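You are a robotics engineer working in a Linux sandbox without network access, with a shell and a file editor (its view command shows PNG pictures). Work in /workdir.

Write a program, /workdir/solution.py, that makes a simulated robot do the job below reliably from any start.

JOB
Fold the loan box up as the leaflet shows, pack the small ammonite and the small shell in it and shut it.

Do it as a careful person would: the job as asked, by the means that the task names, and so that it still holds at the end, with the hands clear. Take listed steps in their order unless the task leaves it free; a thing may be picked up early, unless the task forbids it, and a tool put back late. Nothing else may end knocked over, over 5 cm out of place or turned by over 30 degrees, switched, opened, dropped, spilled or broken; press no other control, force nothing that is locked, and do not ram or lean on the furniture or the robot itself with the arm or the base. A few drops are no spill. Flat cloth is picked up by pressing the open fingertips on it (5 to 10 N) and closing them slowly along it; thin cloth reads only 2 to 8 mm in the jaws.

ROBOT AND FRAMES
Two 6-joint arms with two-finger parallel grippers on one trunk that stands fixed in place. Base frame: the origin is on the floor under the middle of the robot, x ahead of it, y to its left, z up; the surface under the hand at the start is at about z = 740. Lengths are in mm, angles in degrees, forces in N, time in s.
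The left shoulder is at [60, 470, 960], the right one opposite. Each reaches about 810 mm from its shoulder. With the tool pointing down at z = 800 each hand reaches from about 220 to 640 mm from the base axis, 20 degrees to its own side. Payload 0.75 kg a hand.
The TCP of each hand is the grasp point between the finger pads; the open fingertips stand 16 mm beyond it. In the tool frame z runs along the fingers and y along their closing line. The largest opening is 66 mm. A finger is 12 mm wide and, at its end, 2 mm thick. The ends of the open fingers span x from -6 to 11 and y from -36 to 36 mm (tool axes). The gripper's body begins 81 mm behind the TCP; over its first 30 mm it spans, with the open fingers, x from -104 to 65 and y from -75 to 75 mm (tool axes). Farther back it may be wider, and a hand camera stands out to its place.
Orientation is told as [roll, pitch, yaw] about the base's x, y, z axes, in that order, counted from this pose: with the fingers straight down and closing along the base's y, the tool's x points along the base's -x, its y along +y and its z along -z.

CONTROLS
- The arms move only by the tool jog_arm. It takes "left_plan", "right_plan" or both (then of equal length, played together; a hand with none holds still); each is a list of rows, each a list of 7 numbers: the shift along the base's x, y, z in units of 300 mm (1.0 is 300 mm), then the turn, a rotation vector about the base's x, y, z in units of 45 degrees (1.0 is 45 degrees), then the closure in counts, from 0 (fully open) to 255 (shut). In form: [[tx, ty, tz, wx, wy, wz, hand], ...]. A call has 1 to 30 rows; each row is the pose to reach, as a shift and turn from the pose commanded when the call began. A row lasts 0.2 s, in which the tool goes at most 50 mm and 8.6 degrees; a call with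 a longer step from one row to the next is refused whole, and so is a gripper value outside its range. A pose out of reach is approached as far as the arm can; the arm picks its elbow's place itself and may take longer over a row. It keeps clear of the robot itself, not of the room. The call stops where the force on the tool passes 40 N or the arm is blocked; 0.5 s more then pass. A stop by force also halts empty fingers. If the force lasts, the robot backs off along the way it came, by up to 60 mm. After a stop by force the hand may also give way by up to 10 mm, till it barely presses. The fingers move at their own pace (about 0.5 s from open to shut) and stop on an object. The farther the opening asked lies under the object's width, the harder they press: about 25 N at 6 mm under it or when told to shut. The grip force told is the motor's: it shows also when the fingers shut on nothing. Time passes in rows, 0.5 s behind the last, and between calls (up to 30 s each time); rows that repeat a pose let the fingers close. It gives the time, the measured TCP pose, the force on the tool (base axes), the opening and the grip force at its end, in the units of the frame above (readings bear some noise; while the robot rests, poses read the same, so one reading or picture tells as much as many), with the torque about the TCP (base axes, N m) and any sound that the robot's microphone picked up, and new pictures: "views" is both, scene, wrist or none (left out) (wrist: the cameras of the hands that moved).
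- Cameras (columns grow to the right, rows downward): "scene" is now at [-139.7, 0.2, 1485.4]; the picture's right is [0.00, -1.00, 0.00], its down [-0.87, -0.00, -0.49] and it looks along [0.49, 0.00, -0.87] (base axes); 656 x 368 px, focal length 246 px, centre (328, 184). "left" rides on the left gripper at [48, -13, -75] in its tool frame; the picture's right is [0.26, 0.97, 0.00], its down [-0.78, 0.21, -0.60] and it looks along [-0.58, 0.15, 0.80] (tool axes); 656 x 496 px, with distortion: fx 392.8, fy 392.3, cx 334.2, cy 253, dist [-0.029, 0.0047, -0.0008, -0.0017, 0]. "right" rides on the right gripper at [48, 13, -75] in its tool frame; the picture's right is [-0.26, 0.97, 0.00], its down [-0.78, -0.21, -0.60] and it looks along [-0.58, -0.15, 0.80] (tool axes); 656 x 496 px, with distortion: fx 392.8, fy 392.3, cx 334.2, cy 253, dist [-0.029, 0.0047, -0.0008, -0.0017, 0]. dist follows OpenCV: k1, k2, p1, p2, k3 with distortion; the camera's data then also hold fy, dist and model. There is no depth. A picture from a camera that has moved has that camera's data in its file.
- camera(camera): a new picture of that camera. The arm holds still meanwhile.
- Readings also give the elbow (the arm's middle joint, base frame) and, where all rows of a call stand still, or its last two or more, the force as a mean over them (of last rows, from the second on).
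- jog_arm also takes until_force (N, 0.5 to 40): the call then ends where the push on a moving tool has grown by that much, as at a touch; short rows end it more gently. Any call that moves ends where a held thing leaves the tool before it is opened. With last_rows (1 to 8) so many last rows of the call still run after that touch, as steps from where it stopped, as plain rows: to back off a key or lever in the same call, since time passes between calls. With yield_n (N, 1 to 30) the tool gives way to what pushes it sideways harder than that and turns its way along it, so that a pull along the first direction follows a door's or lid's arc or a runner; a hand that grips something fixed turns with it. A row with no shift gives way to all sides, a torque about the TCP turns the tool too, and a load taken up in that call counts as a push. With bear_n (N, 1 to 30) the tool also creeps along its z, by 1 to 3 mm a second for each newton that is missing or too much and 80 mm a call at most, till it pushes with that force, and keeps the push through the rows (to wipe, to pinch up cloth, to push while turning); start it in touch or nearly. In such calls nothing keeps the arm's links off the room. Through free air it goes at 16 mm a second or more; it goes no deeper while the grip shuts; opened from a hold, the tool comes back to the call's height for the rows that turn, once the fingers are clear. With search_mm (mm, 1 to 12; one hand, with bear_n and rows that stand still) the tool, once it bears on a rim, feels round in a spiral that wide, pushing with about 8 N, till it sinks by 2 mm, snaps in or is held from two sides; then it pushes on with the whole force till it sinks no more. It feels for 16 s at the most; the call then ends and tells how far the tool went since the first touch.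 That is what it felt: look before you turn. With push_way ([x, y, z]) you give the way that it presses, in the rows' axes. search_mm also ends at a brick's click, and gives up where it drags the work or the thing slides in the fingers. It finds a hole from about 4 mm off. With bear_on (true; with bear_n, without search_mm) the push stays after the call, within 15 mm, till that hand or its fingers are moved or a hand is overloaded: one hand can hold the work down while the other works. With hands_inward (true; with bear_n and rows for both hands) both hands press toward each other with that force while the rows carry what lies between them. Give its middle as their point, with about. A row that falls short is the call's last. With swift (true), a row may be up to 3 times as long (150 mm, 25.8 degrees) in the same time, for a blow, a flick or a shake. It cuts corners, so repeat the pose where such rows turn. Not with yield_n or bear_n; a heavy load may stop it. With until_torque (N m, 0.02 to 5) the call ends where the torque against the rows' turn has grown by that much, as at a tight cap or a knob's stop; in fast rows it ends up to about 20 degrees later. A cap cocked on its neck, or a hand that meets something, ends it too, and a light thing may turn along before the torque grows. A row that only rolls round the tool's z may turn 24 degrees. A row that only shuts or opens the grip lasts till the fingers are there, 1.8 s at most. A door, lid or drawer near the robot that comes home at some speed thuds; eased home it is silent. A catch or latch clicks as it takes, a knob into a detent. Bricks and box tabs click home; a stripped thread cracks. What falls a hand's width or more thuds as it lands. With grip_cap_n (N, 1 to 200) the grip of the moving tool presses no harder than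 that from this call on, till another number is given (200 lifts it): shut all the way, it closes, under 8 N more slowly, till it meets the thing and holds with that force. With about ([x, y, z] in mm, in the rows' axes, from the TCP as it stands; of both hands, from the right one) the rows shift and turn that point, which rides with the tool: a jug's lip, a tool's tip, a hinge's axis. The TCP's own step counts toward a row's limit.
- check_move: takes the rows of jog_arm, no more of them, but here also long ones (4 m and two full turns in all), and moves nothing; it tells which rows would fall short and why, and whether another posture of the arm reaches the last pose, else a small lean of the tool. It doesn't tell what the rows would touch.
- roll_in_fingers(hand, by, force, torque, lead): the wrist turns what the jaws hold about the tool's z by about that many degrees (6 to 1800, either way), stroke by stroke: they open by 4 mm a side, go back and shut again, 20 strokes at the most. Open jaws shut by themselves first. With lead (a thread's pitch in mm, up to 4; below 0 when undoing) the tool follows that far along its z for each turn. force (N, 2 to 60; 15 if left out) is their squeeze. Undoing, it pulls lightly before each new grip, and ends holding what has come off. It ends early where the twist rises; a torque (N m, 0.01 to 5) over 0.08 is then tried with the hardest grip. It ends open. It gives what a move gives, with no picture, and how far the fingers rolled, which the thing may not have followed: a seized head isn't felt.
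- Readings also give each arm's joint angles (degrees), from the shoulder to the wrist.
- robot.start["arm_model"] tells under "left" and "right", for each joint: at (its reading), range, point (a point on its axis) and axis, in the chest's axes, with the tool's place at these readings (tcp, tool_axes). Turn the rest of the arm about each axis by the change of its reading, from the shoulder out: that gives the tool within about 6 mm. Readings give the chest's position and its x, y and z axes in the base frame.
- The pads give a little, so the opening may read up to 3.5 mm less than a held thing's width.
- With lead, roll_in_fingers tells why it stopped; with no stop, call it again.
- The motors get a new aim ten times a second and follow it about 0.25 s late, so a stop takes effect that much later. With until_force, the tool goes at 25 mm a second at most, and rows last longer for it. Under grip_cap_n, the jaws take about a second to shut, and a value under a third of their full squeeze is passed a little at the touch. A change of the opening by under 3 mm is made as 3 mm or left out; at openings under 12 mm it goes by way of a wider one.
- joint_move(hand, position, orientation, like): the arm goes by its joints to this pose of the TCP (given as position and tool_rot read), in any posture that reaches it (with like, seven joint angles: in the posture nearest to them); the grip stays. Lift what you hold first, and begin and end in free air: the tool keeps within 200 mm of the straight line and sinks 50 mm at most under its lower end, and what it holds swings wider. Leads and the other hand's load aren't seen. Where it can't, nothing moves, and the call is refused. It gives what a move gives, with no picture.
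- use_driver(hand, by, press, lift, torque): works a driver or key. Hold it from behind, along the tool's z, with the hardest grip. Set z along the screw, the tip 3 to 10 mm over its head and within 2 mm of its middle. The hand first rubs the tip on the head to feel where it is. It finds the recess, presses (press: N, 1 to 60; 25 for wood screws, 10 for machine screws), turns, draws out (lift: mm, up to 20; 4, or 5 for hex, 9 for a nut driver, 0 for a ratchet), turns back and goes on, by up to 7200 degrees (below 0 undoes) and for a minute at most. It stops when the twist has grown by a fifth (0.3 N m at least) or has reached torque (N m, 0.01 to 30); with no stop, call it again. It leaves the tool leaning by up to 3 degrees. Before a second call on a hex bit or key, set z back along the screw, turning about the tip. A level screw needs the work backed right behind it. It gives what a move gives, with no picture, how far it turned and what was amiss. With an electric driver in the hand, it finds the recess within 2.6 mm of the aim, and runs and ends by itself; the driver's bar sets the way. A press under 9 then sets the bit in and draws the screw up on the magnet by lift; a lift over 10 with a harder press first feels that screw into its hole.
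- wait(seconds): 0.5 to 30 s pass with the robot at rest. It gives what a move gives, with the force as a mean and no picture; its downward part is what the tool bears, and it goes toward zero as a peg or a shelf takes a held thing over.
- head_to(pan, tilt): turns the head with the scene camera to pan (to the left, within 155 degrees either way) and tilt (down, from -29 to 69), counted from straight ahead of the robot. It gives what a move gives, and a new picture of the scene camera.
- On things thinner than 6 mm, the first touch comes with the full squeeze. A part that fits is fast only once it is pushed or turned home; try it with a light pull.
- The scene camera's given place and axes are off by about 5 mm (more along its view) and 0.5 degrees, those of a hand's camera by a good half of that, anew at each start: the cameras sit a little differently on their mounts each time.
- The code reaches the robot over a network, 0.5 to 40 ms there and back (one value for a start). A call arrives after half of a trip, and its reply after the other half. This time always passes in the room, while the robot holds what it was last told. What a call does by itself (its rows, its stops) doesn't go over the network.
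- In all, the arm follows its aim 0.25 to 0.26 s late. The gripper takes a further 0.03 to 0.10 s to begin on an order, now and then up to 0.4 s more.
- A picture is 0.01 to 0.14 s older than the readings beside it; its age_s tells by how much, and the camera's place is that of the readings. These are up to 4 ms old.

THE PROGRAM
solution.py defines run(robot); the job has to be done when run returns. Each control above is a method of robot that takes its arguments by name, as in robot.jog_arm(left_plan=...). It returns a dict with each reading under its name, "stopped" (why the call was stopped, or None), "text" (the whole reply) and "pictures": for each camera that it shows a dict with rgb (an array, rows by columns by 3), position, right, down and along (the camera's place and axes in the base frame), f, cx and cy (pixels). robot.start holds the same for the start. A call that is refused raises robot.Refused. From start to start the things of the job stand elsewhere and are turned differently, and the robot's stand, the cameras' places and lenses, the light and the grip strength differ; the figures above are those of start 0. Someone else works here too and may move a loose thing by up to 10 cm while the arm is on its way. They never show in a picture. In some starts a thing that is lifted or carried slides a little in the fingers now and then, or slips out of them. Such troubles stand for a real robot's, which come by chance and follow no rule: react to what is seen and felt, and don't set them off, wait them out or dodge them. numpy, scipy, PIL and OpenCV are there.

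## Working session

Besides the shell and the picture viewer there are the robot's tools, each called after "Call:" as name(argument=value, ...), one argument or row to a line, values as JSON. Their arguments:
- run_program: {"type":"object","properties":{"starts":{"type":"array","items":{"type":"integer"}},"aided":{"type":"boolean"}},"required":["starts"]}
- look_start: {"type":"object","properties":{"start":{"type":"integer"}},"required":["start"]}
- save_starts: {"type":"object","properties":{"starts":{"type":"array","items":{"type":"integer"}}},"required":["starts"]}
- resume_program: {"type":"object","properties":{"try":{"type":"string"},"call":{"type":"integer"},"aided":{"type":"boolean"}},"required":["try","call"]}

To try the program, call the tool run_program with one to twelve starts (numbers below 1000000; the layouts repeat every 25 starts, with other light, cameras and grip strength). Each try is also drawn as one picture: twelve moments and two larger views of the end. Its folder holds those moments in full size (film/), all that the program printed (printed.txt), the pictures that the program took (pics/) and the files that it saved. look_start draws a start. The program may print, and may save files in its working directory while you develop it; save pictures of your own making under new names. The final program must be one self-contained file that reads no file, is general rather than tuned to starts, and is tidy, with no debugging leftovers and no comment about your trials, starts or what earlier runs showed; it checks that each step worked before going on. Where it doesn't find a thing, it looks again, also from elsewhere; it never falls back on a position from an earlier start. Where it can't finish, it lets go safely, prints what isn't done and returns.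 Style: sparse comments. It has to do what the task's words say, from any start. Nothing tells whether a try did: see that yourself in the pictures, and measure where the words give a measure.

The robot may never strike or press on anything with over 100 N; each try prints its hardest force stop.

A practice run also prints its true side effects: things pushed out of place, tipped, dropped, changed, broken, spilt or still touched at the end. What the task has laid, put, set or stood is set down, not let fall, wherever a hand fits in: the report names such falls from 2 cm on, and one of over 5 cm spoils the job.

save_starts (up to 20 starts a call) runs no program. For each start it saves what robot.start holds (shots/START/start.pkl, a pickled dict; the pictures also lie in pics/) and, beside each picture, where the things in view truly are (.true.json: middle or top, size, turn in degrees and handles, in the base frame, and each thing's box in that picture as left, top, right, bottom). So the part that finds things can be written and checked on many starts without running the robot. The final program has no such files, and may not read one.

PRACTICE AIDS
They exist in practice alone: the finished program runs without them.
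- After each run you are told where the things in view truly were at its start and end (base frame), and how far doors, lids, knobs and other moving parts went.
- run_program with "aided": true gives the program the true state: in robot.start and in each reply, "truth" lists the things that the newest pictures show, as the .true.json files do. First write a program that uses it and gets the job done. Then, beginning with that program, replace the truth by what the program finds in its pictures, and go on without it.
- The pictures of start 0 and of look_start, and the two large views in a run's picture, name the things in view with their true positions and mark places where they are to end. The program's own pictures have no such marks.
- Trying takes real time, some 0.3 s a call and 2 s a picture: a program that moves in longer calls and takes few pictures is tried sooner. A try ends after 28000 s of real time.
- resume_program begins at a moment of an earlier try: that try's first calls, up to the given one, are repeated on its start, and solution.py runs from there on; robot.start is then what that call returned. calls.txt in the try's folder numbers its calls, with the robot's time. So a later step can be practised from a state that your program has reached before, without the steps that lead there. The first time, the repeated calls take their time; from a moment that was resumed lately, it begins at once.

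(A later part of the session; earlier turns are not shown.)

```bash
cd /workdir && cat src/c_vision.py src/d_rig.py
```

```text
# ---------------------------------------------------------------- seeing

class View:
    """One picture with the readings that belong to it."""

    def __init__(self, name, reply, readings):
        data = reply["pictures"][name]
        self.name = name
        self.rgb = data["rgb"].astype(np.float32)
        self.given = vec(*data["position"]), np.column_stack([data["right"], data["down"], data["along"]])
        self.focal = vec(data["f"], data.get("fy", data["f"]))
        self.centre = vec(data["cx"], data["cy"])
        self.dist = np.zeros(5) if data.get("dist") is None else vec(*data["dist"])
        self.q = inverse(name, *read_pose(readings, name)) if name in HANDS else None
        smooth = cv2.GaussianBlur(self.rgb, (0, 0), 1.0)
        self.warmth = (smooth[..., 0] - smooth[..., 2]) / (smooth.sum(2) + 30)
        dark = (smooth.max(2) < 0.33 * np.percentile(smooth.max(2), 90)) & (smooth[..., 0] - smooth[..., 2] < 22)
        size = 9 if name in HANDS else 3
        self.robot = cv2.dilate(cv2.morphologyEx(dark.astype(np.uint8), cv2.MORPH_OPEN, np.ones((size, size))),
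                                np.ones((size - 2, size - 2))) > 0

    def pixels(self, local):
        depth = np.maximum(local[..., 2], 1e-3)
        x, y = np.clip(local[..., 0] / depth, -2, 2), np.clip(local[..., 1] / depth, -2, 2)
        k1, k2, p1, p2, k3 = self.dist
        r = x * x + y * y
        g = 1 + r * (k1 + r * (k2 + r * k3))
        bent = np.stack([x * g + 2 * p1 * x * y + p2 * (r + 2 * x * x),
                         y * g + 2 * p2 * x * y + p1 * (r + 2 * y * y)], -1)
        return np.where(local[..., 2:] > 10, bent * self.focal + self.centre, -1e4)

    def project(self, camera, points):
        return self.pixels((points - camera[0]) @ camera[1])

    def sample(self, image, at, outside=np.nan):
        return map_coordinates(image, [at[..., 1], at[..., 0]], order=1, cval=outside)


class Map:
    """A view laid flat on a level plane: rows run along x, columns along y."""

    def __init__(self, view, camera, low, high, step, height=TABLE):
        self.low, self.step = vec(*low), step
        x, y = np.meshgrid(np.arange(low[0], high[0], step), np.arange(low[1], high[1], step), indexing="ij")
        self.points = np.stack([x, y, np.full_like(x, height)], -1)
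        at = view.project(camera, self.points).astype(np.float32)

        def lay(image):
            return cv2.remap(image, at[..., 0], at[..., 1], cv2.INTER_LINEAR)

        self.rgb, self.warmth = lay(view.rgb), lay(view.warmth)
        self.seen = lay((~view.robot).astype(np.float32)) > 0.99

    def cell(self, points):
        return ((np.asarray(points)[..., :2] - self.low) / self.step)[..., ::-1]

    def fill(self, polygons):
        mask = np.zeros(self.seen.shape, np.uint8)
        for polygon in polygons:
            cv2.fillPoly(mask, [np.round(self.cell(polygon) * 16).astype(np.int32)], 1, shift=4)
        return mask > 0

    def card(self):
        """+1 where it is warm like card, -1 where it is grey like the mat, 0 where the robot hides it."""
        values = self.warmth[self.seen]
        if values.size < 50:
            return np.zeros(self.seen.shape, np.float32)
        scaled = np.clip((values + 0.1) * 640, 0, 255).astype(np.uint8)
        split = cv2.threshold(scaled, 0, 1, cv2.THRESH_OTSU)[0] / 640 - 0.1
        return (np.clip((self.warmth - split) / 0.02, -1, 1) * self.seen).astype(np.float32)


def match_blank(flat, yaws):
    """The flat blank's best (score, x, y, yaw) in a map; a blank in full view scores 1."""
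    half = int(320 / flat.step)
    image = cv2.copyMakeBorder(flat.card(), half, half, half, half, cv2.BORDER_CONSTANT)
    best = (-np.inf, 0, 0, 0)
    for yaw in yaws:
        shape = np.zeros((2 * half + 1,) * 2, np.uint8)
        for panel in PANELS.values():
            corners = (panel.outline @ rot(Z * yaw).T)[:, 1::-1] / flat.step + half
            cv2.fillPoly(shape, [np.round(corners * 16).astype(np.int32)], 1, shift=4)
        disc = cv2.getStructuringElement(cv2.MORPH_ELLIPSE, (int(24 / flat.step) * 2 + 1,) * 2)
        ring, core = cv2.dilate(shape, disc) - shape, cv2.erode(shape, disc)
        pattern = shape - 0.8 * core - ring
        _, score, _, at = cv2.minMaxLoc(cv2.matchTemplate(image, pattern.astype(np.float32), cv2.TM_CCORR))
        best = max(best, (score / np.abs(pattern).sum(), *(flat.low + vec(at[1], at[0]) * flat.step), yaw))
    return best


# The state: errors of each arm (joints, foot, camera mount), of the scene camera, the box's pose, its hinges,
# and a small error of the camera that is new for each picture.
SLOT = {"left": slice(0, 18), "right": slice(18, 36), "scene": slice(36, 42)}
BOX, FOLDS, SHAKE = slice(42, 48), slice(48, 48 + len(HINGES)), slice(48 + len(HINGES), 54 + len(HINGES))
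ARM_SPREAD = np.r_[rad([1.2, 0.5, 0.5, 3, 3, 2]), 7, 4, 2, rad([0.3, 0.3, 0.01]), 2, 2, 2.5, rad([0.4, 0.4, 0.8])]
SCENE_SPREAD = np.r_[4, 4, 8, rad([0.5, 0.5, 0.5])]
SHAKE_SPREAD = np.r_[0.25, 0.25, 0.25, rad([0.06, 0.06, 0.06])]


class World:
    """Keeps one estimate of where the arms, the cameras and the box truly are, and refines it with each picture."""

    def __init__(self, start):
        self.x = np.zeros(SHAKE.stop)
        self.x[BOX.start + 2] = TABLE + CARD / 2
        box = np.r_[300, 300, 0.1, rad([0.03, 0.03, 90])]
        self.P = np.diag(np.r_[ARM_SPREAD, ARM_SPREAD, SCENE_SPREAD, box, np.full(len(HINGES), 1e-3), SHAKE_SPREAD] ** 2)
        self.mount = {}
        for hand in HANDS:
            (p, R), (eye, axes) = read_pose(start, hand), View(hand, start, start).given
            self.mount[hand] = (eye - p) @ R, rot(rotvec(R.T @ axes))

    def tool(self, hand, q, x=None):
        c = (self.x if x is None else x)[SLOT[hand]]
        p, R = forward(hand, q + c[:6])
        lean = rot(c[9:12])
        return shoulder(hand) + c[6:9] + lean @ (p - shoulder(hand)), lean @ R

    def joints(self, hand, p, R):
        c = self.x[SLOT[hand]]
        lean = rot(c[9:12])
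        return inverse(hand, shoulder(hand) + (p - shoulder(hand) - c[6:9]) @ lean, lean.T @ R) - c[:6]

    def camera(self, view, x=None):
        x = self.x if x is None else x
        eye, axes = view.given
        if view.name in HANDS:
            p, R = self.tool(view.name, view.q, x)
            eye, axes = p + R @ self.mount[view.name][0], R @ self.mount[view.name][1]
        error = x[SLOT[view.name]][-6:] + x[SHAKE]
        return eye + axes @ error[:3], axes @ rot(error[3:])

    def box(self, x=None):
        b = (self.x if x is None else x)[BOX]
        return b[:3].copy(), rot(vec(b[3], b[4], 0)) @ rot(Z * b[5])

    def angles(self, x=None):
        return dict(zip(HINGES, (self.x if x is None else x)[FOLDS]))

    def angle(self, name):
        return deg(self.angles()[name])

    def frames(self, x=None):
        return panel_frames(self.angles(x), *self.box(x))

    def assume(self, index, value, spread):
        self.x[index] = value
        self.P[index, :] = self.P[:, index] = 0
        self.P[index, index] = spread ** 2

    def assume_box(self, x, y, yaw, spread=10.0):
        for i, value, s in ((0, x, spread), (1, y, spread), (5, yaw, spread / 150)):
            self.assume(BOX.start + i, value, s)

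    def assume_fold(self, name, angle, spread):
        self.assume(FOLDS.start + HINGES.index(name), rad(angle), rad(spread))

    def rim(self, x, eye):
        """The visible points on the cut edges: their panel, place on the flat blank and outward normal there."""
        frames, owner, spots, normals = self.frames(x), [], [], []
        for i, (name, (R, t)) in enumerate(frames.items()):
            panel = PANELS[name]
            owner += [i] * len(panel.rim)
            spots.append(panel.rim + Z * CARD / 2 * np.sign((eye - t) @ R[:, 2]))
            normals.append(panel.rim_normals)
        owner, spots, normals = np.array(owner), np.vstack(spots), np.vstack(normals)
        shown = ~hidden(self.place(x, owner, spots), owner, eye, frames)
        return owner[shown], spots[shown], normals[shown]

    def place(self, x, owner, spots):
        R, t = map(np.array, zip(*self.frames(x).values()))
        return np.einsum("nij,nj->ni", R[owner], spots) + t[owner]

    def edges(self, view, x, image, reach):
        """Looks across each visible cut edge for the step from card to something darker."""
        camera = self.camera(view, x)
        owner, spots, normals = self.rim(x, camera[0])
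        at, along, out = (view.project(camera, self.place(x, owner, spots + d))
                          for d in (0, np.cross(Z, normals) * 0.5, normals * 0.5))
        across = (along - at)[:, ::-1] * (1, -1)
        across /= np.linalg.norm(across, axis=1, keepdims=True) + 1e-9
        across *= np.sign(((out - at) * across).sum(1))[:, None]
        steps = np.arange(-reach - 1, reach + 1.01, 0.5)
        profile = view.sample(image, at[:, None] + across[:, None] * steps[:, None])
        clear = np.isfinite(profile[:, len(steps) // 2 - 2:len(steps) // 2 + 3]).all(1)
        drop = np.nan_to_num(profile[:, :-4] - profile[:, 4:])
        k, n = np.clip(drop.argmax(1), 1, drop.shape[1] - 2), np.arange(len(at))
        a, b, c = drop[n, k - 1], drop[n, k], drop[n, k + 1]
        offset = steps[k + 2] + 0.5 * np.clip(0.5 * (a - c) / np.minimum(a - 2 * b + c, -1e-6), -1, 1)
        found = b > 12
        return owner[found], spots[found], (at + across * offset[:, None])[found], across[found], clear.sum()

    def solve(self, view, x, owner, spots, at, across, scale):
        """Robust Gauss-Newton steps on the distances of the model's points from the lines seen."""
        def misfit(x):
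            return ((view.project(self.camera(view, x), self.place(x, owner, spots)) - at) * across).sum(1)

        prior = np.linalg.inv(self.P)
        loose = [i for i in range(FOLDS.start, FOLDS.stop) if self.P[i, i] > 2e-6]
        step = np.minimum(np.sqrt(np.diag(self.P)) * 1e-2, 1e-4)
        r, J = misfit(x), np.zeros((len(at), len(x)))
        for i in np.r_[SLOT[view.name], BOX, loose, SHAKE].astype(int):
            J[:, i] = (misfit(x + np.eye(len(x))[i] * step[i]) - r) / step[i]
        change = np.zeros(len(x))
        for _ in range(6):
            weight = 1 / (1 + ((r + J @ change) / scale) ** 2) / (2 * scale) ** 2
            information = prior + J.T @ (J * weight[:, None])
            change = -np.linalg.solve(information, J.T @ (weight * r) + prior @ (x - self.x))
        return x + change, information, r + J @ change

    def align(self, view):
        """A first fit of a view of the flat blank that may be some centimetres off."""
        x, y, _, _, _, yaw = self.x[BOX]
        flat = Map(view, self.camera(view), (x - 340, y - 340), (x + 340, y + 340), 4.0)
        _, x, y, yaw = match_blank(flat, yaw + rad(np.arange(-9, 10, 3)))
        spots = np.array([(a, b, 0) for a in (-100, 0, 100) for b in (-150, 0, 150)], float)
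        at = view.project(self.camera(view), vec(x, y, TABLE) + spots @ rot(Z * yaw).T)
        shown = (np.abs(at - view.centre) < view.centre * 1.3).all(1)
        spots, at, x = np.repeat(spots[shown], 2, 0), np.repeat(at[shown], 2, 0), self.x
        for _ in range(2):
            x = self.solve(view, x, np.zeros(len(at), int), spots, at, np.tile(np.eye(2), (len(at) // 2, 1)), 4.0)[0]
        return x

    def update(self, view, rough=False):
        """Takes a picture into the estimate if the box's edges fit it; tells whether they did."""
        x = self.align(view) if rough else self.x
        warm, red = (np.where(view.robot, np.nan, image) for image in (600 * view.warmth, view.rgb[..., 0]))
        size = 1.0 if view.name in HANDS else 0.4
        for image, reach, scale in ((warm, 24, 5), (warm, 12, 2.5), (red, 6, 1), (red, 3, 0.5), (red, 3, 0.4)):
            *found, expected = self.edges(view, x, image, max(2, round(reach * size)))
            if len(found[0]) < 25:
                return False
            x, information, r = self.solve(view, x, *found, max(scale * size, 0.4))
        self.quality = (np.abs(r) < 1).sum(), expected
        if (np.abs(r) < 1).sum() < max(40, 0.55 * expected):
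            return False
        self.x, self.P = x, np.linalg.inv(information)
        for i, spread in zip(range(SHAKE.start, SHAKE.stop), SHAKE_SPREAD):
            self.assume(i, 0, spread)
        return True


# ---------------------------------------------------------------- moving

OPEN = 66.0
TIP_Z, TIP_X = 16.2, (-1.5, 8.5)
STIFFNESS = vec(110, 240, 220, 30, 90, 20)  # N m per radian
JOINT_LOW, JOINT_HIGH = rad([-100, -60, 24, -150, 14, -168]), rad([100, 67, 165, 150, 118, 168])


class Pose:
    """Where a hand is truly to be, with its opening and the force it is to exert."""

    def __init__(self, p, R, gap=OPEN, push=(0, 0, 0)):
        self.p, self.R, self.gap, self.push = vec(*p), R, gap, vec(*push)

    def shifted(self, by=(0, 0, 0), gap=None, push=(0, 0, 0)):
        return Pose(self.p + by, self.R, self.gap if gap is None else gap, push)

    def toward(self, other, share):
        return Pose(self.p + (other.p - self.p) * share, rot(rotvec(other.R @ self.R.T) * share) @ self.R,
                    self.gap + (other.gap - self.gap) * share, self.push + (other.push - self.push) * share)


class Servo:
    """Learns how far each joint of an arm lags its command by friction and weight, and commands that much more."""

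    def __init__(self, hand, reply):
        self.hand = hand
        self.q = inverse(hand, *read_pose(reply, hand))
        self.friction, self.sag, self.trim = rad([0.2, 0.7, 0.48, 0.17, 0.15, 0.35]), rad([0, 0.16, 0.14, 0.7, 0, 0.7]), np.zeros(6)
        self.P = np.diag(np.r_[np.zeros(6), rad([0.08, 0.2, 0.15, 0.08, 0.1, 0.12]), rad([0, 0.04, 0.08, 0.4, 0.3, 0.5]), np.zeros(6)] ** 2)
        self.way = np.zeros(6)
        self.aim = forward(hand, self.q - self.sag * weight_torques(hand, self.q))
        self.P[:6, :6] = np.diag(np.r_[3, 3, 4, rad([0.5, 0.5, 0.5])] ** 2)

    def reset(self, reply):
        self.aim, self.way = read_pose(reply, self.hand), np.zeros(6)
        self.P[:6, :] = self.P[:, :6] = 0
        self.P[:6, :6] = np.diag(np.r_[3, 3, 6, rad([0.7, 0.7, 0.7])] ** 2)

    def commands(self, joints, poses, at):
        """What to command, row by row, to pass through these joint angles."""
        aims = []
        self.sliding = np.zeros(6)
        for q, pose in zip(joints, poses):
            moves = np.abs(q - at) > rad(0.06)
            self.way = np.where(moves, np.sign(q - at), self.way)
            self.sliding = np.where(moves, np.where(self.sliding * self.way < 0, 0, self.sliding) + q - at, self.sliding)
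            at = np.where(moves, q, at)
            load = jacobian(self.hand, q)[:3].T @ pose.push / 1000 / STIFFNESS
            aim = q + self.way * self.friction - self.sag * weight_torques(self.hand, q) + self.trim + load
            aims.append(Pose(*forward(self.hand, aim), pose.gap))
        return aims

    def rows(self, aims):
        (p, R), self.aim = self.aim, (aims[-1].p, aims[-1].R)
        return [[*((a.p - p) / 300).tolist(), *(deg(rotvec(a.R @ R.T)) / 45).tolist(),
                 float(np.clip(255 * (1 - a.gap / OPEN), 0, 255))] for a in aims]

    def learn(self, q):
        """Takes in where a move through free air ended."""
        p, R = self.aim
        weight, moved = weight_torques(self.hand, q), min(1.0, np.linalg.norm(q - self.q))
        self.trim *= 1 - moved
        fade = np.r_[np.ones(18), np.full(6, 1 - moved)]
        self.P = self.P * fade * fade[:, None] + np.diag(np.r_[np.zeros(18), np.full(6, rad(0.1) ** 2 * (2 * moved + 0.05))])
        commanded = inverse(self.hand, p, R)
        turn = np.eye(6)
        turn[3:, 3:] = R
        use = np.abs(self.sliding) > rad(0.1)
        H = np.hstack([-np.linalg.pinv(jacobian(self.hand, commanded)) @ turn, np.diag(self.way), -np.diag(weight), np.eye(6)])[use]
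        miss = (commanded - q - self.way * self.friction + self.sag * weight - self.trim)[use]
        spread = H @ self.P @ H.T
        noise = rad(0.08) ** 2
        noise = noise + np.maximum(0, miss ** 2 / 4 - np.diag(spread) - noise)
        gain = self.P @ H.T @ np.linalg.inv(spread + np.diag(noise))
        change = gain @ miss
        self.P = self.P - gain @ H @ self.P
        self.aim = p + change[:3], R @ rot(change[3:6])
        self.friction = np.maximum(self.friction + change[6:12], rad(0.03))
        self.sag, self.trim = self.sag + change[12:18], self.trim + change[18:]


class Rig:
    """The robot, moved in true coordinates."""

    def __init__(self, robot):
        self.robot, self.reply = robot, robot.start
        self.world = World(robot.start)
        self.servo = {hand: Servo(hand, robot.start) for hand in HANDS}
        self.goal = {hand: self.pose(hand) for hand in HANDS}

    def pose(self, hand):
        return Pose(*self.world.tool(hand, self.servo[hand].q), self.reply[hand + "_finger_gap"])

    def force(self, hand):
        return vec(*self.reply[hand + "_contact_force"])

    def play(self, paths, free=True, **options):
        """Plays one pose per row; tells whether all rows ran."""
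        count, aims, rows = max(map(len, paths.values())), {}, {hand: [] for hand in paths}
        for hand, path in paths.items():
            servo, path = self.servo[hand], path + path[-1:] * (count - len(path))
            last, *joints = [self.world.joints(hand, s.p, s.R) for s in (self.goal[hand], *path)]
            aims[hand] = [Pose(*servo.aim, path[0].gap), *servo.commands(joints, path, servo.q if free else last)]
            self.goal[hand] = path[-1]
        for i in range(count):
            n = 1 + int(max(max(np.linalg.norm(a[i + 1].p - a[i].p) / 49, deg(angle_between(a[i + 1].R, a[i].R)) / 8.4)
                            for a in aims.values()))
            for hand, a in aims.items():
                rows[hand] += [a[i].toward(a[i + 1], (k + 1) / n) for k in range(n)]
        count = max(map(len, rows.values()))
        for first in range(0, count, 30):
            plans = {hand + "_plan": self.servo[hand].rows(rows[hand][first:first + 30]) for hand in paths}
            self.reply = self.robot.jog_arm(**plans, **options)
            stopped = self.reply["stopped"]
            for hand, servo in self.servo.items():
                q = inverse(hand, *read_pose(self.reply, hand))
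                if hand in paths and stopped:
                    servo.reset(self.reply)
                elif hand in paths and free and first + 30 >= count:
                    servo.learn(q)
                servo.q = q
            if stopped:
                self.goal.update({hand: self.pose(hand).shifted(gap=self.goal[hand].gap) for hand in paths})
                return False
        return True

    def between(self, hand, a, b, step):
        """Rows along a straight line, turning the tool the way the joints can."""
        qa, qb = self.world.joints(hand, a.p, a.R), self.world.joints(hand, b.p, b.R)
        turns = [forward(hand, qa + (qb - qa) * s)[1] for s in np.linspace(0, 1, 5)]
        turn = sum(np.linalg.norm(rotvec(A @ B.T)) for A, B in zip(turns, turns[1:]))
        n = int(max(1, np.ceil(np.linalg.norm(b.p - a.p) / step), np.ceil(deg(turn) / min(5.5, step / 2)), np.ceil(abs(b.gap - a.gap) / 22)))
        poses = [a.toward(b, (i + 1) / n) for i in range(n)]
        if turn > rad(45):
            for i, pose in enumerate(poses):
                pose.R = self.world.tool(hand, qa + (qb - qa) * (i + 1) / n)[1]
        return poses

    def path(self, hand, poses, step):
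        return [s for a, b in zip([self.goal[hand], *poses], poses) for s in self.between(hand, a, b, step)]

    def move(self, hand, *poses, step=30.0, free=True, **options):
        return self.play({hand: self.path(hand, poses, step)}, free, **options)

    def settle(self, hand, within=0.8, tries=4):
        for _ in range(tries):
            if np.linalg.norm(self.pose(hand).p - self.goal[hand].p) < within:
                break
            self.play({hand: [self.goal[hand]]})

    def view(self, name):
        return View(name, self.robot.camera(camera=name), self.reply)


def tip(R, gap=0.0, finger=0):
    """From the TCP to the lowest corner of a fingertip (finger: its sign along the tool's y)."""
    share = np.clip(0.5 - 3 * R[2, 0], 0, 1)
    return R @ vec(TIP_X[0] + (TIP_X[1] - TIP_X[0]) * share, finger * gap / 2, TIP_Z)
```

```bash
cd /workdir && cat dev/dbg.py dev/exp.py dev/mk.sh dev/fake.py dev/cat.py; ls runs
```

```text
import pickle
np.set_printoptions(precision=1,suppress=True,linewidth=200)
class Spy:
    def __init__(s,robot): s.r=robot; s.start=robot.start; s.Refused=robot.Refused; s.log=[]; s.n=0; s.truth={}; s.see(robot.start)
    def see(s,r):
        for t in r.get('truth') or []: s.truth[t['name']]=t
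        s.fresh={t['name'] for t in r.get('truth') or []}
    def __getattr__(s,name):
        def f(**kw):
            r=getattr(s.r,name)(**kw); s.n+=1; s.see(r); s.log.append((name,kw,r))
            odd=[l for l in r['text'].split('\n') if not l.startswith(('left_','right_','time','chest','head','left joints','right joints'))]
            if odd: print(f'   [{s.n}]',' | '.join(odd)[:330])
            return r
        return f
    def folds(s,all=False):
        return {n[9:].replace('right ','r').replace('left ','l'):round(t['now']) for n,t in s.truth.items() if 'now' in t and n.startswith('loan') and (all or n in s.fresh) and abs(t['now'])>.6}
    def box(s):
        t=s.truth.get('loan box'); return (t['centre'],t['yaw'],t['tilt']) if t else (0,0,0)
def save_state(rig,spy,name):
    pickle.dump(dict(world=rig.world.__dict__,servo={h:s.__dict__ for h,s in rig.servo.items()},goal={h:g.__dict__ for h,g in rig.goal.items()}),open(name+'.pkl','wb')); print('STATE',name,'call',spy.n)
def load_state(rig,path):
    d=pickle.load(open(path,'rb')); rig.world.__dict__.update(d['world'])
    for h in HANDS: rig.servo[h].__dict__.update(d['servo'][h]); rig.goal[h].__dict__.update(d['goal'][h])
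def lean(az,tilt,closing):
    a,t=rad(az),rad(tilt); return tool_axes((np.sin(t)*np.cos(a),np.sin(t)*np.sin(a),-np.cos(t)),vec(*closing))
def resume(robot,path):
    spy=Spy(robot); rig=Rig.__new__(Rig); rig.robot=spy; rig.reply=robot.start
    rig.world=World.__new__(World); rig.servo={h:Servo.__new__(Servo) for h in HANDS}; rig.goal={h:Pose.__new__(Pose) for h in HANDS}
    load_state(rig,'/workdir/runs/'+path+'.pkl'); return spy,rig
def run(robot):
    spy,rig=resume(robot,'018_start1/b'); w=rig.world
    o,B=w.box(); bx,by=B[:,0],B[:,1]
    def show(tag,h='right'):
        p=rig.pose(h); print(tag,'tip',(p.p+tip(p.R,p.gap,f)-o)@B,'F',rig.force(h)@B,spy.folds(True),spy.box())
    hold=rig.goal['left']; Rr=rig.goal['right'].R; f=1 if Rr[:,1]@bx<0 else -1
    def at(r,th,y=0,push=0,dz=0,up=0):
        d=vec(-np.cos(rad(th)),0,np.sin(rad(th))); n=vec(d[2],0,-d[0])
        return Pose(o+B@(vec(-HALF_X,y,dz)+d*r)-tip(Rr,OPEN,f),Rr,push=B@(up*n-push*d))
    def held(back): return hold.shifted(push=-20*Z-bx*back)
    def ride(th,force):
        if th>80: return at(36,th,up=force,y=10)
        e=at(49.4,th,y=10); depth=min(13,49.4*np.sin(rad(th))-3)
        way=vec(np.cos(rad(25)),0,np.sin(rad(25)))
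        return e.shifted(B@vec(np.sin(rad(10)),0,-np.cos(rad(10)))*depth,push=B@way*force/np.sin(rad(min(90,th+25))))
    def sweep(t0,th):
        rig.move('right',*[ride(t,3.5 if th>t0 else 0) for t in np.linspace(t0,th,int(abs(th-t0)/10)+2)[int(th<t0):]],step=8,free=False); show(th)
    rig.move('right',at(45,45),at(62,35),at(60,5),ride(19,0).shifted(-bx*5),step=10); show('beside')
    sweep(19,40); sweep(40,90); sweep(90,25); sweep(25,90); spy.wait(seconds=30); sweep(90,25)
    for k in range(2): sweep(25,90); sweep(90,25)
    sweep(25,120); sweep(120,135); sweep(135,150); sweep(150,165); sweep(165,176)
    spy.camera(camera='right'); sweep(176,40)
    spy.camera(camera='right'); spy.camera(camera='scene'); show('')
    save_state(rig,spy,'b')
#!/bin/bash
cd /workdir; cat src/*.py dev/dbg.py dev/${1:-exp}.py > solution.py; python3 -m py_compile solution.py
# dry run of solution.py against an ideal robot, to catch slips of the pen
import sys,pickle,runpy,os,numpy as np
os.makedirs('/tmp/dry',exist_ok=True); os.chdir('/tmp/dry')
G=runpy.run_path('/workdir/solution.py')
from scipy.spatial.transform import Rotation
class Refused(Exception): pass
class Fake:
    Refused=Refused
    def __init__(s,start): s.start=start; s.r=dict(start); s.r['stopped']=None; s.r['text']=''; s.aim={}
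    def jog_arm(s,**kw):
        s.r=dict(s.r)
        for h in ('left','right'):
            if h+'_plan' in kw:
                rows=np.array(kw[h+'_plan']); d=np.diff(np.vstack([np.zeros(7),rows]),axis=0)
                assert len(rows)<=30 and (np.linalg.norm(d[:,:3],axis=1)*300<50.01).all()
                p,R=G['read_pose'](s.r,h); p=p+rows[-1,:3]*300; R=G['rot'](np.radians(rows[-1,3:6]*45))@R
                s.r[h+'_position']=list(p); s.r[h+'_tool_rot']=list(Rotation.from_matrix(R@G['DOWN']).as_euler('xyz',degrees=True)); s.r[h+'_finger_gap']=66*(1-rows[-1,6]/255)
        return s.r
    def __getattr__(s,n): return lambda **kw: {**s.r,'pictures':s.start['pictures']}
st=pickle.load(open('/workdir/shots/%s/start.pkl'%(sys.argv[1] if len(sys.argv)>1 else 1),'rb'))
G['run'](Fake(st))
import sys,cv2,numpy as np
ims=[cv2.imread(p) for p in sys.argv[2:]]
n=int(sys.argv[1]); h=max(i.shape[0] for i in ims); w=max(i.shape[1] for i in ims)
ims=[cv2.copyMakeBorder(i,0,h-i.shape[0],0,w-i.shape[1],cv2.BORDER_CONSTANT) for i in ims]
while len(ims)%n: ims.append(np.zeros_like(ims[0]))
cv2.imwrite('/workdir/m.png',np.vstack([np.hstack(ims[i:i+n]) for i in range(0,len(ims),n)]))
003_start0
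004_start1
004_start8
005_start1
006_start1
007_start1
008_start1
009_start1
010_start1
011_start1
012_start1
013_start1
014_start1
015_start1
016_start1
017_start1
018_start1
019_start1
```

View /workdir/start0/pics/000_scene.png

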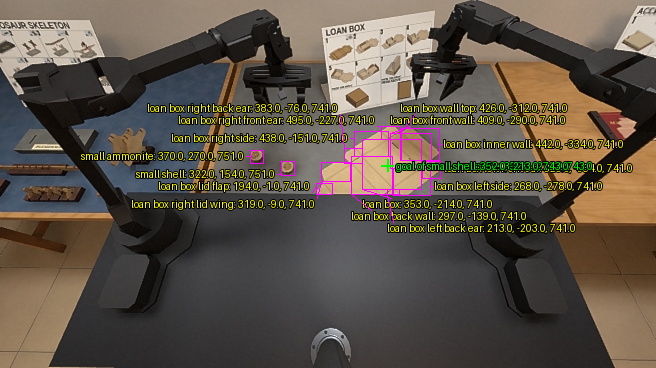

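```bash
cd /workdir && ls runs/019_start1 runs/019_start1/* | head -60; cat runs/019_start1/printed.txt | cut -c1-300 | tail -30; cat shots/1/pics/*scene*.true.json | head -c 6000
```

```text
runs/019_start1/b.pkl
runs/019_start1/calls.txt
runs/019_start1/film.png
runs/019_start1/printed.txt
runs/019_start1/solution.py

runs/019_start1:
b.pkl
calls.txt
film
film.png
pics
printed.txt
solution.py

runs/019_start1/film:
00_54s.png
01_59s.png
02_70s.png
03_101s.png
04_107s.png
05_112s.png
06_124s.png
07_132s.png
08_164s.png
09_174s.png
10_187s.png
11_187s.png

runs/019_start1/pics:
086_scene.json
086_scene.png
106_right.json
106_right.png
109_right.json
109_right.png
110_scene.json
110_scene.png
beside tip [-132.2   10.     4.4] F [-5.2 -2.7 -1.7] {'lside': 19, 'lback ear': 4} ([360.0, -95.0, 741.0], -170.0, 0)
40 tip [-118.8    9.6   20.9] F [-6.3 -2.  -2.1] {'lside': 40, 'lback ear': 4} ([360.0, -95.0, 741.0], -170.0, 0)
90 tip [-84.9   9.6  39.6] F [-6.4 -1.8  0.2] {'lside': 88, 'lback ear': 4} ([360.0, -95.0, 741.0], -170.0, 0)
25 tip [-124.7    9.     8.5] F [4.  1.  1.6] {'lside': 42, 'lback ear': 4} ([360.0, -95.0, 741.0], -170.0, 0)
90 tip [-82.2   7.6  36.6] F [-7.2 -3.  -2. ] {'lside': 93, 'lback ear': 4} ([360.0, -95.0, 741.0], -170.0, 0)
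25 tip [-123.8   10.     7.1] F [2.3 0.7 1.1] {'lside': 54, 'lback ear': 4} ([360.0, -95.0, 741.0], -170.0, 0)
90 tip [-81.5   5.6  37. ] F [-5.6 -2.6 -1.6] {'lside': 93, 'lback ear': 4} ([360.0, -95.0, 741.0], -170.0, 0)
25 tip [-123.8   10.4    8.5] F [3.1 0.2 1.5] {'lside': 54, 'lback ear': 4} ([360.0, -95.0, 741.0], -170.0, 0)
90 tip [-81.1   6.9  37.1] F [-6.  -3.2 -2.2] {'lside': 93, 'lback ear': 4} ([360.0, -95.0, 741.0], -170.0, 0)
25 tip [-123.8   10.3    8.1] F [2.4 1.8 1.1] {'lside': 54, 'lback ear': 4} ([360.0, -95.0, 741.0], -170.0, 0)
120 tip [-66.3   7.7  34.4] F [-6.9 -3.9  0.2] {'lside': 117, 'lback ear': 3} ([360.0, -96.0, 742.0], -170.0, 0)
135 tip [-57.4   7.7  28.5] F [-3.7 -2.   2.7] {'lside': 133} ([360.0, -96.0, 741.0], -170.0, 0)
150 tip [-58.4   7.9  25.8] F [-4.8 -1.4 10.9] {'lside': 134} ([360.0, -96.0, 741.0], -170.0, 0)
165 tip [-60.5   7.4  22.1] F [-4.6  0.3 14.9] {'lside': 136, 'lfront ear': -3, 'lback ear': -2} ([360.0, -96.0, 741.0], -170.0, 0)
176 tip [-62.1   7.3  19.6] F [-4.2  1.  16.6] {'lside': 138, 'lfront ear': -7, 'lback ear': -7} ([360.0, -96.0, 741.0], -170.0, 0)
   [17] taken
40 tip [-117.1   10.8   18.9] F [3.5 1.6 1.6] {'lside': 77, 'lfront ear': -1, 'lback ear': -1} ([360.0, -96.0, 741.0], -170.0, 0)
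   [19] taken
   [20] taken
 tip [-117.1   10.8   18.9] F [3.5 1.6 1.6] {'lside': 77, 'lfront ear': -1, 'lback ear': -1} ([360.0, -96.0, 741.0], -170.0, 0)
STATE b call 20
{"time_s": 0.0, "things": [{"name": "loan box", "centre": [360.0, -92.0, 741.0], "size": [163.0, 138.0, 3.0], "yaw": -170.0, "tilt": 0, "foot_top_z": [740.0, 743.0], "box": [346, 200, 388, 238]}, {"name": "small ammonite", "centre": [420.0, 243.0, 751.0], "size": [48.0, 43.0, 23.0], "yaw": -99.0, "tilt": 0, "foot_top_z": [740.0, 763.0], "box": [281, 194, 293, 204]}, {"name": "loan box inside", "top": [360.0, -94.0, 743.0], "size": [136.0, 101.0], "yaw": -170.0}, {"name": "small shell", "centre": [359.0, 117.0, 751.0], "size": [49.0, 44.0, 23.0], "yaw": 174.0, "tilt": 0, "foot_top_z": [740.0, 763.0], "box": [308, 207, 320, 219]}, {"name": "loan box right side", "centre": [255.0, -110.0, 741.0], "moves": "turns", "axis": [-0.17, 0.98, 0.0], "pivot": [279.0, -106.0, 741.0], "now": -0.0, "shut_open": [90.0, 0.0], "box": [353, 235, 391, 250]}, {"name": "loan box back wall", "centre": [376.0, -184.0, 741.0], "moves": "turns", "axis": [-0.98, -0.17, 0.0], "pivot": [372.0, -160.0, 741.0], "now": -0.0, "shut_open": [90.0, 0.0], "box": [379, 199, 401, 235]}, {"name": "loan box front wall", "centre": [343.0, 1.0, 741.0], "moves": "turns", "axis": [0.98, 0.17, 0.0], "pivot": [348.0, -24.0, 741.0], "now": -0.0, "shut_open": [90.0, 0.0], "box": [334, 202, 352, 239]}, {"name": "loan box right back ear", "centre": [271.0, -202.0, 741.0], "handles": [[279.0, -222.0, 741.0]], "moves": "turns", "axis": [-0.98, -0.17, 0.0], "pivot": [266.0, -175.0, 741.0], "now": 0.0, "shut_open": [90.0, 0.0], "box": [388, 235, 405, 247]}, {"name": "loan box wall top", "centre": [339.0, 28.0, 741.0], "moves": "turns", "axis": [0.98, 0.17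, 0.0], "pivot": [339.0, 24.0, 741.0], "now": -0.0, "shut_open": [90.0, 0.0], "box": [333, 204, 339, 238]}, {"name": "loan box right front ear", "centre": [239.0, -17.0, 741.0], "handles": [[239.0, 6.0, 741.0]], "moves": "turns", "axis": [0.98, 0.17, 0.0], "pivot": [243.0, -46.0, 741.0], "now": -0.0, "shut_open": [90.0, 0.0], "box": [337, 238, 355, 250]}, {"name": "loan box left side", "centre": [464.0, -73.0, 741.0], "moves": "turns", "axis": [0.17, -0.98, 0.0], "pivot": [440.0, -78.0, 741.0], "now": -0.0, "shut_open": [90.0, 0.0], "box": [345, 191, 377, 202]}, {"name": "loan box inner wall", "centre": [334.0, 55.0, 741.0], "handles": [[331.0, 71.0, 741.0]], "moves": "turns", "axis": [0.98, 0.17, 0.0], "pivot": [338.0, 31.0, 741.0], "now": 0.0, "shut_open": [90.0, 0.0], "box": [322, 204, 337, 238]}, {"name": "loan box left back ear", "centre": [480.0, -165.0, 741.0], "handles": [[474.0, -188.0, 741.0]], "moves": "turns", "axis": [-0.98, -0.17, 0.0], "pivot": [476.0, -138.0, 741.0], "now": 0.0, "shut_open": [90.0, 0.0], "box": [375, 191, 390, 200]}, {"name": "loan box left front ear", "centre": [448.0, 20.0, 741.0], "handles": [[434.0, 41.0, 741.0]], "moves": "turns", "axis": [0.98, 0.17, 0.0], "pivot": [453.0, -9.0, 741.0], "now": -0.0, "shut_open": [90.0, 0.0], "box": [332, 194, 347, 203]}, {"name": "loan box lid", "centre": [391.0, -271.0, 741.0], "moves": "turns", "axis": [-0.98, -0.17, 0.0], "pivot": [380.0, -208.0, 741.0], "now": 0.0, "shut_open": [90.0, 0.0], "box": [390, 198, 433, 233]}, {"name": "loan box right lid wing", "centre": [298.0, -291.0, 741.0], "handles": [[285.0, -305.0, 741.0]], "moves": "turns", "axis": [-0.17, 0.98, 0.0], "pivot": [315.0, -285.0, 741.0], "now": 0.0, "shut_open": [90.0, 0.0], "box": [402, 230, 432, 242]}]}
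```

View /workdir/runs/019_start1/film.png

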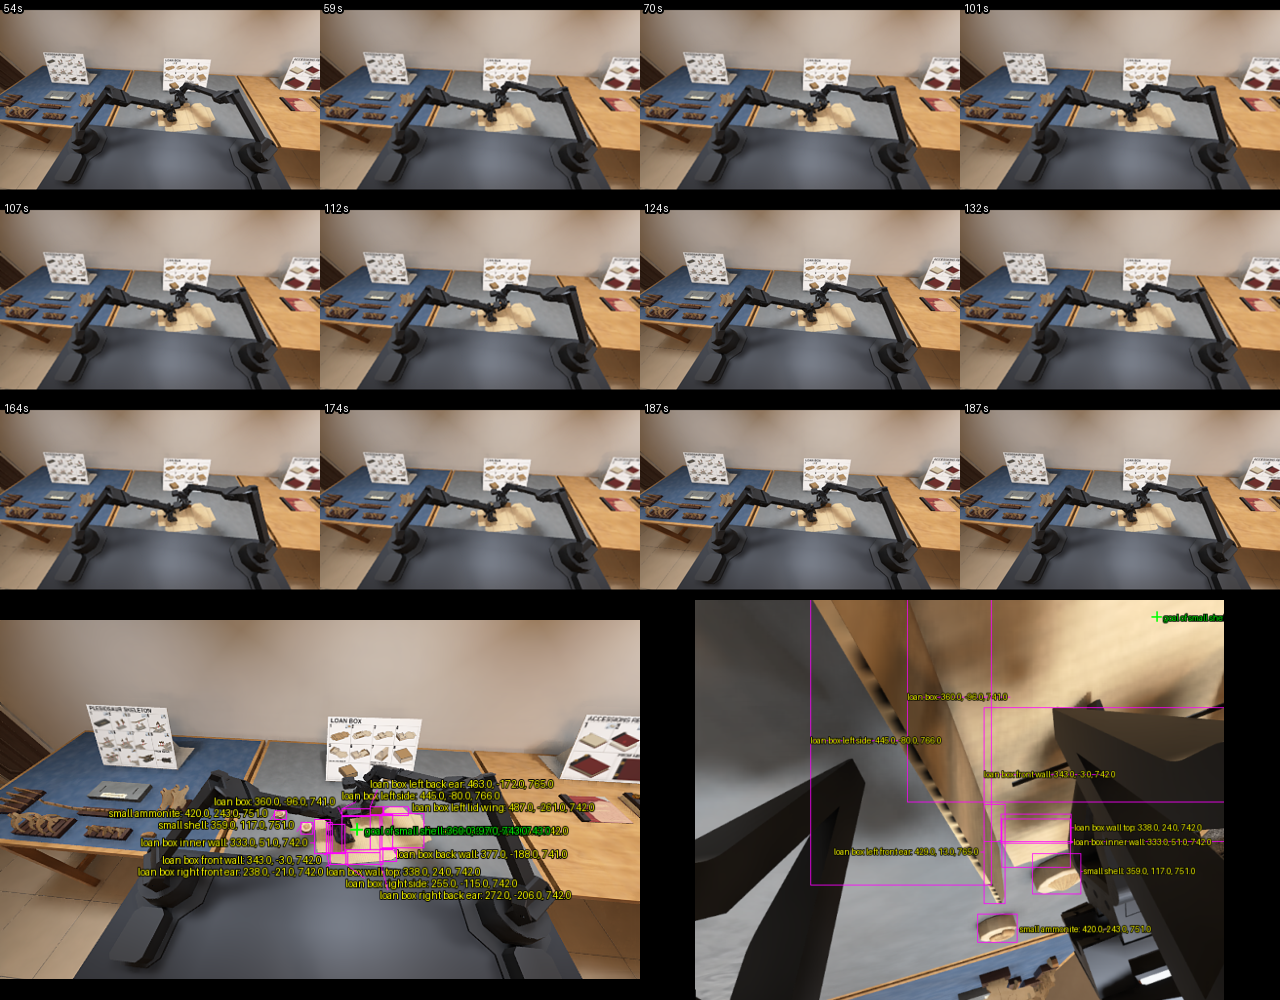

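View /workdir/runs/019_start1/pics/109_right.png

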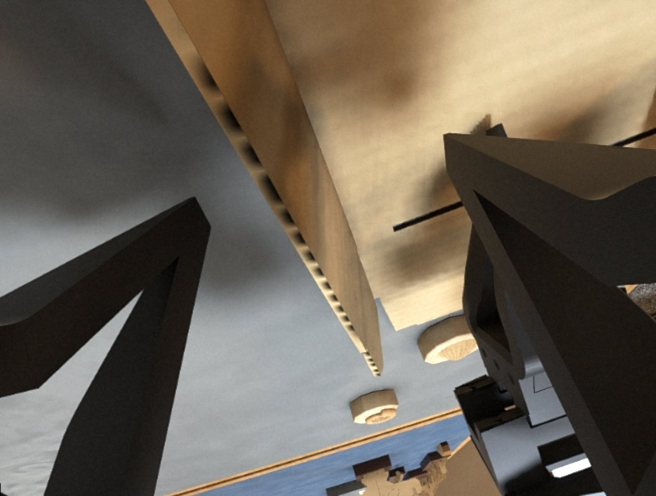

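```bash
cd /workdir && cat dev/geo.py dev/lib.py dev/top.py dev/collect.py; ls runs/004_start1/pics | wc -l; ls shots/1 shots/1/pics; cat runs/016_start1/solution.py | sed -n '/^def run/,$p'
```

```text
import json,numpy as np,collections
from scipy.optimize import least_squares
D=[]
for i in range(25):
    d={}
    for c in('scene','left','right'):
        for t in json.load(open(f'shots/{i}/pics/000_{c}.true.json'))['things']: d[t['name']]=t
    D.append(d)
obs=[]
for i,d in enumerate(D):
    for n,t in d.items():
        if not n.startswith('loan'): continue
        for k in('centre','pivot','handles','top'):
            if k in t: obs.append((i,(n,k),np.array(t[k]).reshape(-1)[:2]))
keys=sorted({o[1] for o in obs})
P=np.array([[*d['loan box']['centre'][:2],np.radians(d['loan box']['yaw'])] for d in D])
P0=P.copy()
def loc(i,p): 
    c,s=np.cos(P[i,2]),np.sin(P[i,2]); v=p-P[i,:2]; return np.array([c*v[0]+s*v[1],-s*v[0]+c*v[1]])
for it in range(10):
    M={k:np.mean([loc(i,p) for i,kk,p in obs if kk==k],0) for k in keys}
    for i in range(25):
        a=np.array([M[k] for j,k,p in obs if j==i]); b=np.array([p for j,k,p in obs if j==i])
        am,bm=a-a.mean(0),b-b.mean(0); th=np.arctan2((am[:,0]*bm[:,1]-am[:,1]*bm[:,0]).sum(),(am*bm).sum())
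        c,s=np.cos(th),np.sin(th); P[i]=[*(b.mean(0)-np.array([[c,-s],[s,c]])@a.mean(0)),th]
for k in keys:
    v=np.array([loc(i,p) for i,kk,p in obs if kk==k]); print(k,v.mean(0).round(1),v.std(0).round(1),len(v))
np.save('dev/truepose.npy',P)
for i,d in enumerate(D):
    if 'box leaflet' in d: print(i,d['box leaflet']['centre'],d['box leaflet']['yaw'],end='; ')
print({n for d in D for n in d if not n.startswith('loan')})
import glob,pickle,time,json,os,sys
for f in sorted(glob.glob('/workdir/src/*.py')): exec(compile(open(f).read(),f,'exec'))
np.set_printoptions(precision=2,suppress=True,linewidth=200)
TRUE=np.load('/workdir/dev/truepose.npy')
import pickle,numpy as np,cv2
def proj(c,P):
    d=P-c['position']; z=d@c['along']; x=d@c['right']/z; y=d@c['down']/z
    if c.get('dist') is not None:
        k1,k2,p1,p2,k3=c['dist']; r=x*x+y*y; g=1+k1*r+k2*r*r
        x,y=x*g+2*p1*x*y+p2*(r+2*x*x),y*g+p1*(r+2*y*y)+2*p2*x*y
    return np.stack([c['f']*x+c['cx'],c.get('fy',c['f'])*y+c['cy']],-1)
if __name__=='__main__':
  ims=[]
  for i in range(25):
    c=pickle.load(open(f'shots/{i}/start.pkl','rb'))['pictures']['scene']
    X,Y=np.meshgrid(np.arange(900,150,-3.),np.arange(550,-650,-3.),indexing='ij')
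    uv=proj(c,np.stack([X,Y,X*0+740],-1)).astype(np.float32)
    im=cv2.remap(c['rgb'][...,::-1],uv[...,0],uv[...,1],cv2.INTER_LINEAR)
    for x in range(200,900,100): cv2.line(im,(0,(900-x)//3),(8,(900-x)//3),(0,255,255))
    cv2.line(im,(0,(900-500)//3),(400,(900-500)//3),(0,160,0)); cv2.line(im,(550//3,0),(550//3,250),(0,160,0))
    cv2.putText(im,str(i),(12,20),0,.7,(0,255,255),2); ims.append(im)
  cv2.imwrite('m.png',np.vstack([np.hstack(ims[i*5:i*5+5]) for i in range(5)]))
CAMP={'left':np.array([47.7,-12.3,-74.4]),'right':np.array([47.6,12.6,-74.9])}
CAMA={'left':np.array([-0.5765,0.153,0.8026]),'right':np.array([-0.5765,-0.152,0.8026])}
def tiltR(az,tilt,yaw):
    az=np.radians(az); return Rot.from_rotvec(np.radians(tilt)*np.array([np.sin(az),-np.cos(az),0])).as_matrix()@Rz(np.radians(yaw))@R0
def okq(q): return q is not None and abs(q[3])<2.6 and 0.3<q[4]<2.1 and abs(q[5])<2.9 and q[1]<1.15 and q[2]>0.4
def run(robot):
    b=B(robot); rng=np.random.default_rng(1); log=[]
    def rec(tag):
        r=dict(b.last); r['tag']=tag; r['cmd']=dict(b.cmd); log.append(r)
    rec('start')
    box=[t for t in robot.start['truth'] if t['name']=='loan box'][0]['centre']
    park={'left':([280,330,1000],rpy2R([0,0,0])),'right':([280,-400,1000],rpy2R([0,0,0]))}
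    b.move(**park,views='both'); rec('park')
    for h in('right','left'):
        n=0
        while n<22:
            R=tiltR(SIDE[h]*rng.uniform(20,130),rng.uniform(0,45),rng.uniform(-110,110)+SIDE[h]*40)
            tgt=np.array(box)+[rng.uniform(-30,30),rng.uniform(-100,50),0]
            a=R@(CAMA[h]+[0.15,0,0.1]); a/=np.linalg.norm(a)
            if a[2]>-0.65: continue
            p=tgt-a*rng.uniform(170,330)-R@CAMP[h]
            if not(790<p[2]<1020 and 290<p[0]<480): continue
            p0,Rc=b.cmd[h]; w=Rot.from_matrix(R@Rc.T).as_rotvec()
            qs=[ik(h,p0+(p-p0)*t,Rot.from_rotvec(w*t).as_matrix()@Rc) for t in np.linspace(0,1,12)]
            if not all(map(okq,qs)) or np.abs(np.diff(qs,axis=0)).max()>0.5: continue
            if (p-R[:,2]*120)[0]<290 and p[2]<880: continue
            b.move(**{h:(p,R,0)},views='wrist'); rec(h); n+=1
        b.move(**{h:([380,-100*SIDE[h],900],rpy2R([0,0,0]))})
        for g in(0,60,120,180,255):
            b.move(**{h:(*b.cmd[h],g)},hold=4,views='wrist'); rec(h+'grip')
        b.move(**{h:(*park[h],0)})
    pickle.dump(log,open('log.pkl','wb'))
120
shots/1:
pics
start.pkl

shots/1/pics:
000_left.json
000_left.png
000_left.true.json
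000_right.json
000_right.png
000_right.true.json
000_scene.json
000_scene.png
000_scene.true.json
def run(robot):
    spy,rig=resume(robot,'013_start1/b'); w=rig.world
    w.x[BOX.start:BOX.start+2]+=(0,-1)
    o,B=w.box(); bx,by=B[:,0],B[:,1]
    def show(tag,h='right'):
        p=rig.pose(h); print(tag,'tip',(p.p+tip(p.R,p.gap,f)-o)@B,'F',rig.force(h)@B,rig.force('left')@B,spy.folds(True),spy.box()[0])
    rig.move('right',rig.goal['right'].shifted(Z*40))
    Rl=lean(-80,40,-bx); hold=Pose(o+B@vec(10,-25,1.5)-tip(Rl),Rl)
    rig.move('left',rig.goal['left'].shifted(Z*20),hold.shifted(Z*15),hold.shifted(Z*5)); rig.settle('left')
    rig.move('left',hold.shifted(push=-15*Z),step=4,free=False)
    Rr=rot(-by*rad(10))@lean(100,20,bx)
    f=1 if Rr[:,1]@bx<0 else -1; print(Rr[:,2]@B,deg(w.joints('right',o-bx*100+Z*30,Rr)))
    def at(r,th,y=0,push=0,dz=0):
        d=vec(-np.cos(rad(th)),0,np.sin(rad(th)))
        return Pose(o+B@(vec(-HALF_X,y,dz)+d*r)-tip(Rr,OPEN,f),Rr,push=-push*(B@d))
    rig.move('right',at(58,0,dz=70),at(57,0,dz=4)); rig.settle('right'); show('beside')
    spy.camera(camera='scene'); save_state(rig,spy,'a')
    rig.move('right',at(55,0,dz=-2),step=3,free=False); show('down')
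    rig.move('right',at(49.4,0,push=4,dz=-2),step=3,free=False); show('in')
    rig.play({'right':[at(49.4,0,push=4+3*k,dz=-2) for k in range(1,5)],'left':[hold.shifted(push=-15*Z-bx*2.5*k) for k in range(1,5)]},free=False); show('push')
    for th in (3,6,9,12,16,20,25,30,35):
        rig.move('right',at(49.4,th,push=16,dz=-1.5),step=2,free=False); show(th)
    rig.play({'right':[at(49.4,35,push=16-4*k) for k in range(1,5)]+[at(62,30)]*2,'left':[hold.shifted(push=-15*Z-bx*2.5*k) for k in (3,2,1,0)]},free=False); show('off')
    spy.camera(camera='right'); spy.camera(camera='scene'); show('')
    save_state(rig,spy,'b')
    pickle.dump(spy.log,open('log.pkl','wb'))
```

```bash
cd /workdir && python3 -c "
import cv2,numpy as np
a=cv2.imread('runs/019_start1/pics/110_scene.png'); b=cv2.imread('shots/1/pics/000_scene.png')
def z(i): 
    c=i[30:270,180:500]; c=cv2.resize(c,None,fx=2.5,fy=2.5,interpolation=cv2.INTER_CUBIC); return (255*(c/255.)**0.6).astype(np.uint8)
cv2.imwrite('m.png',np.hstack([z(a),z(b)]))"
```

```text
(no output)
```

View /workdir/m.png

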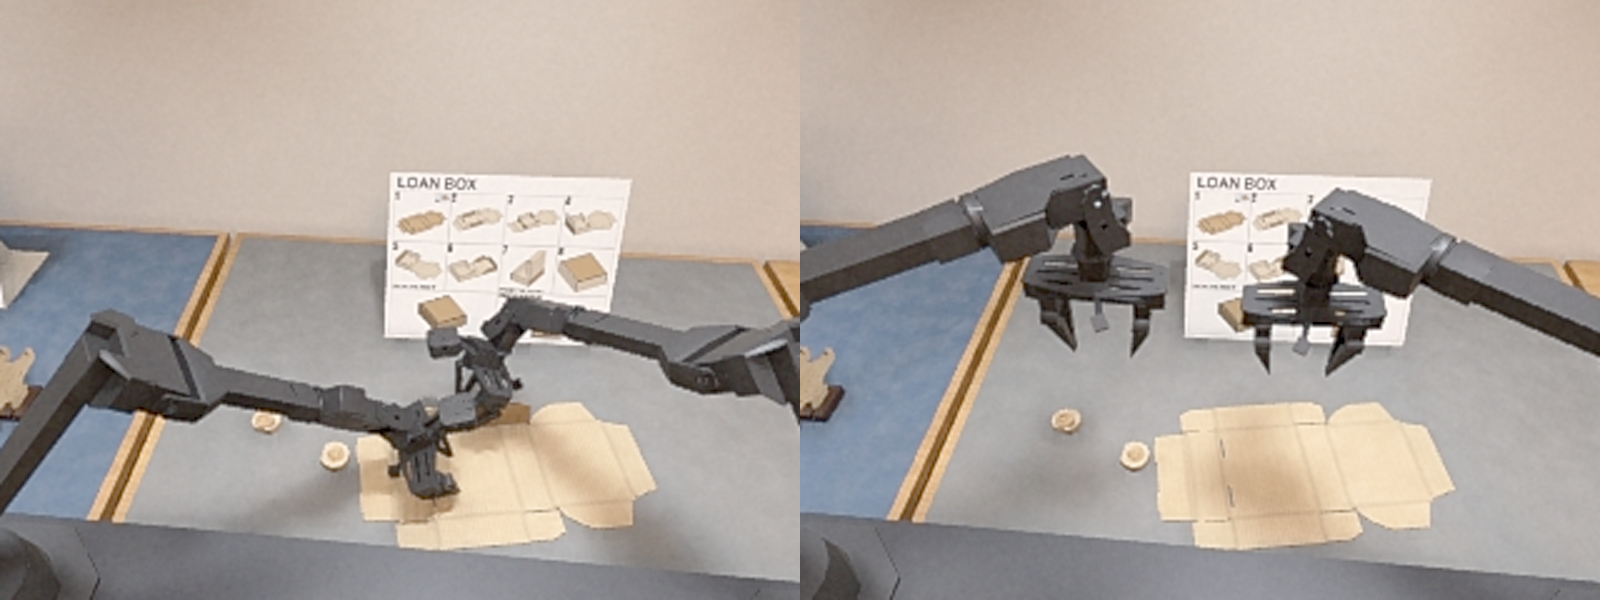

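```bash
cd /workdir && python3 dev/top.py
```

```text
(no output)
```

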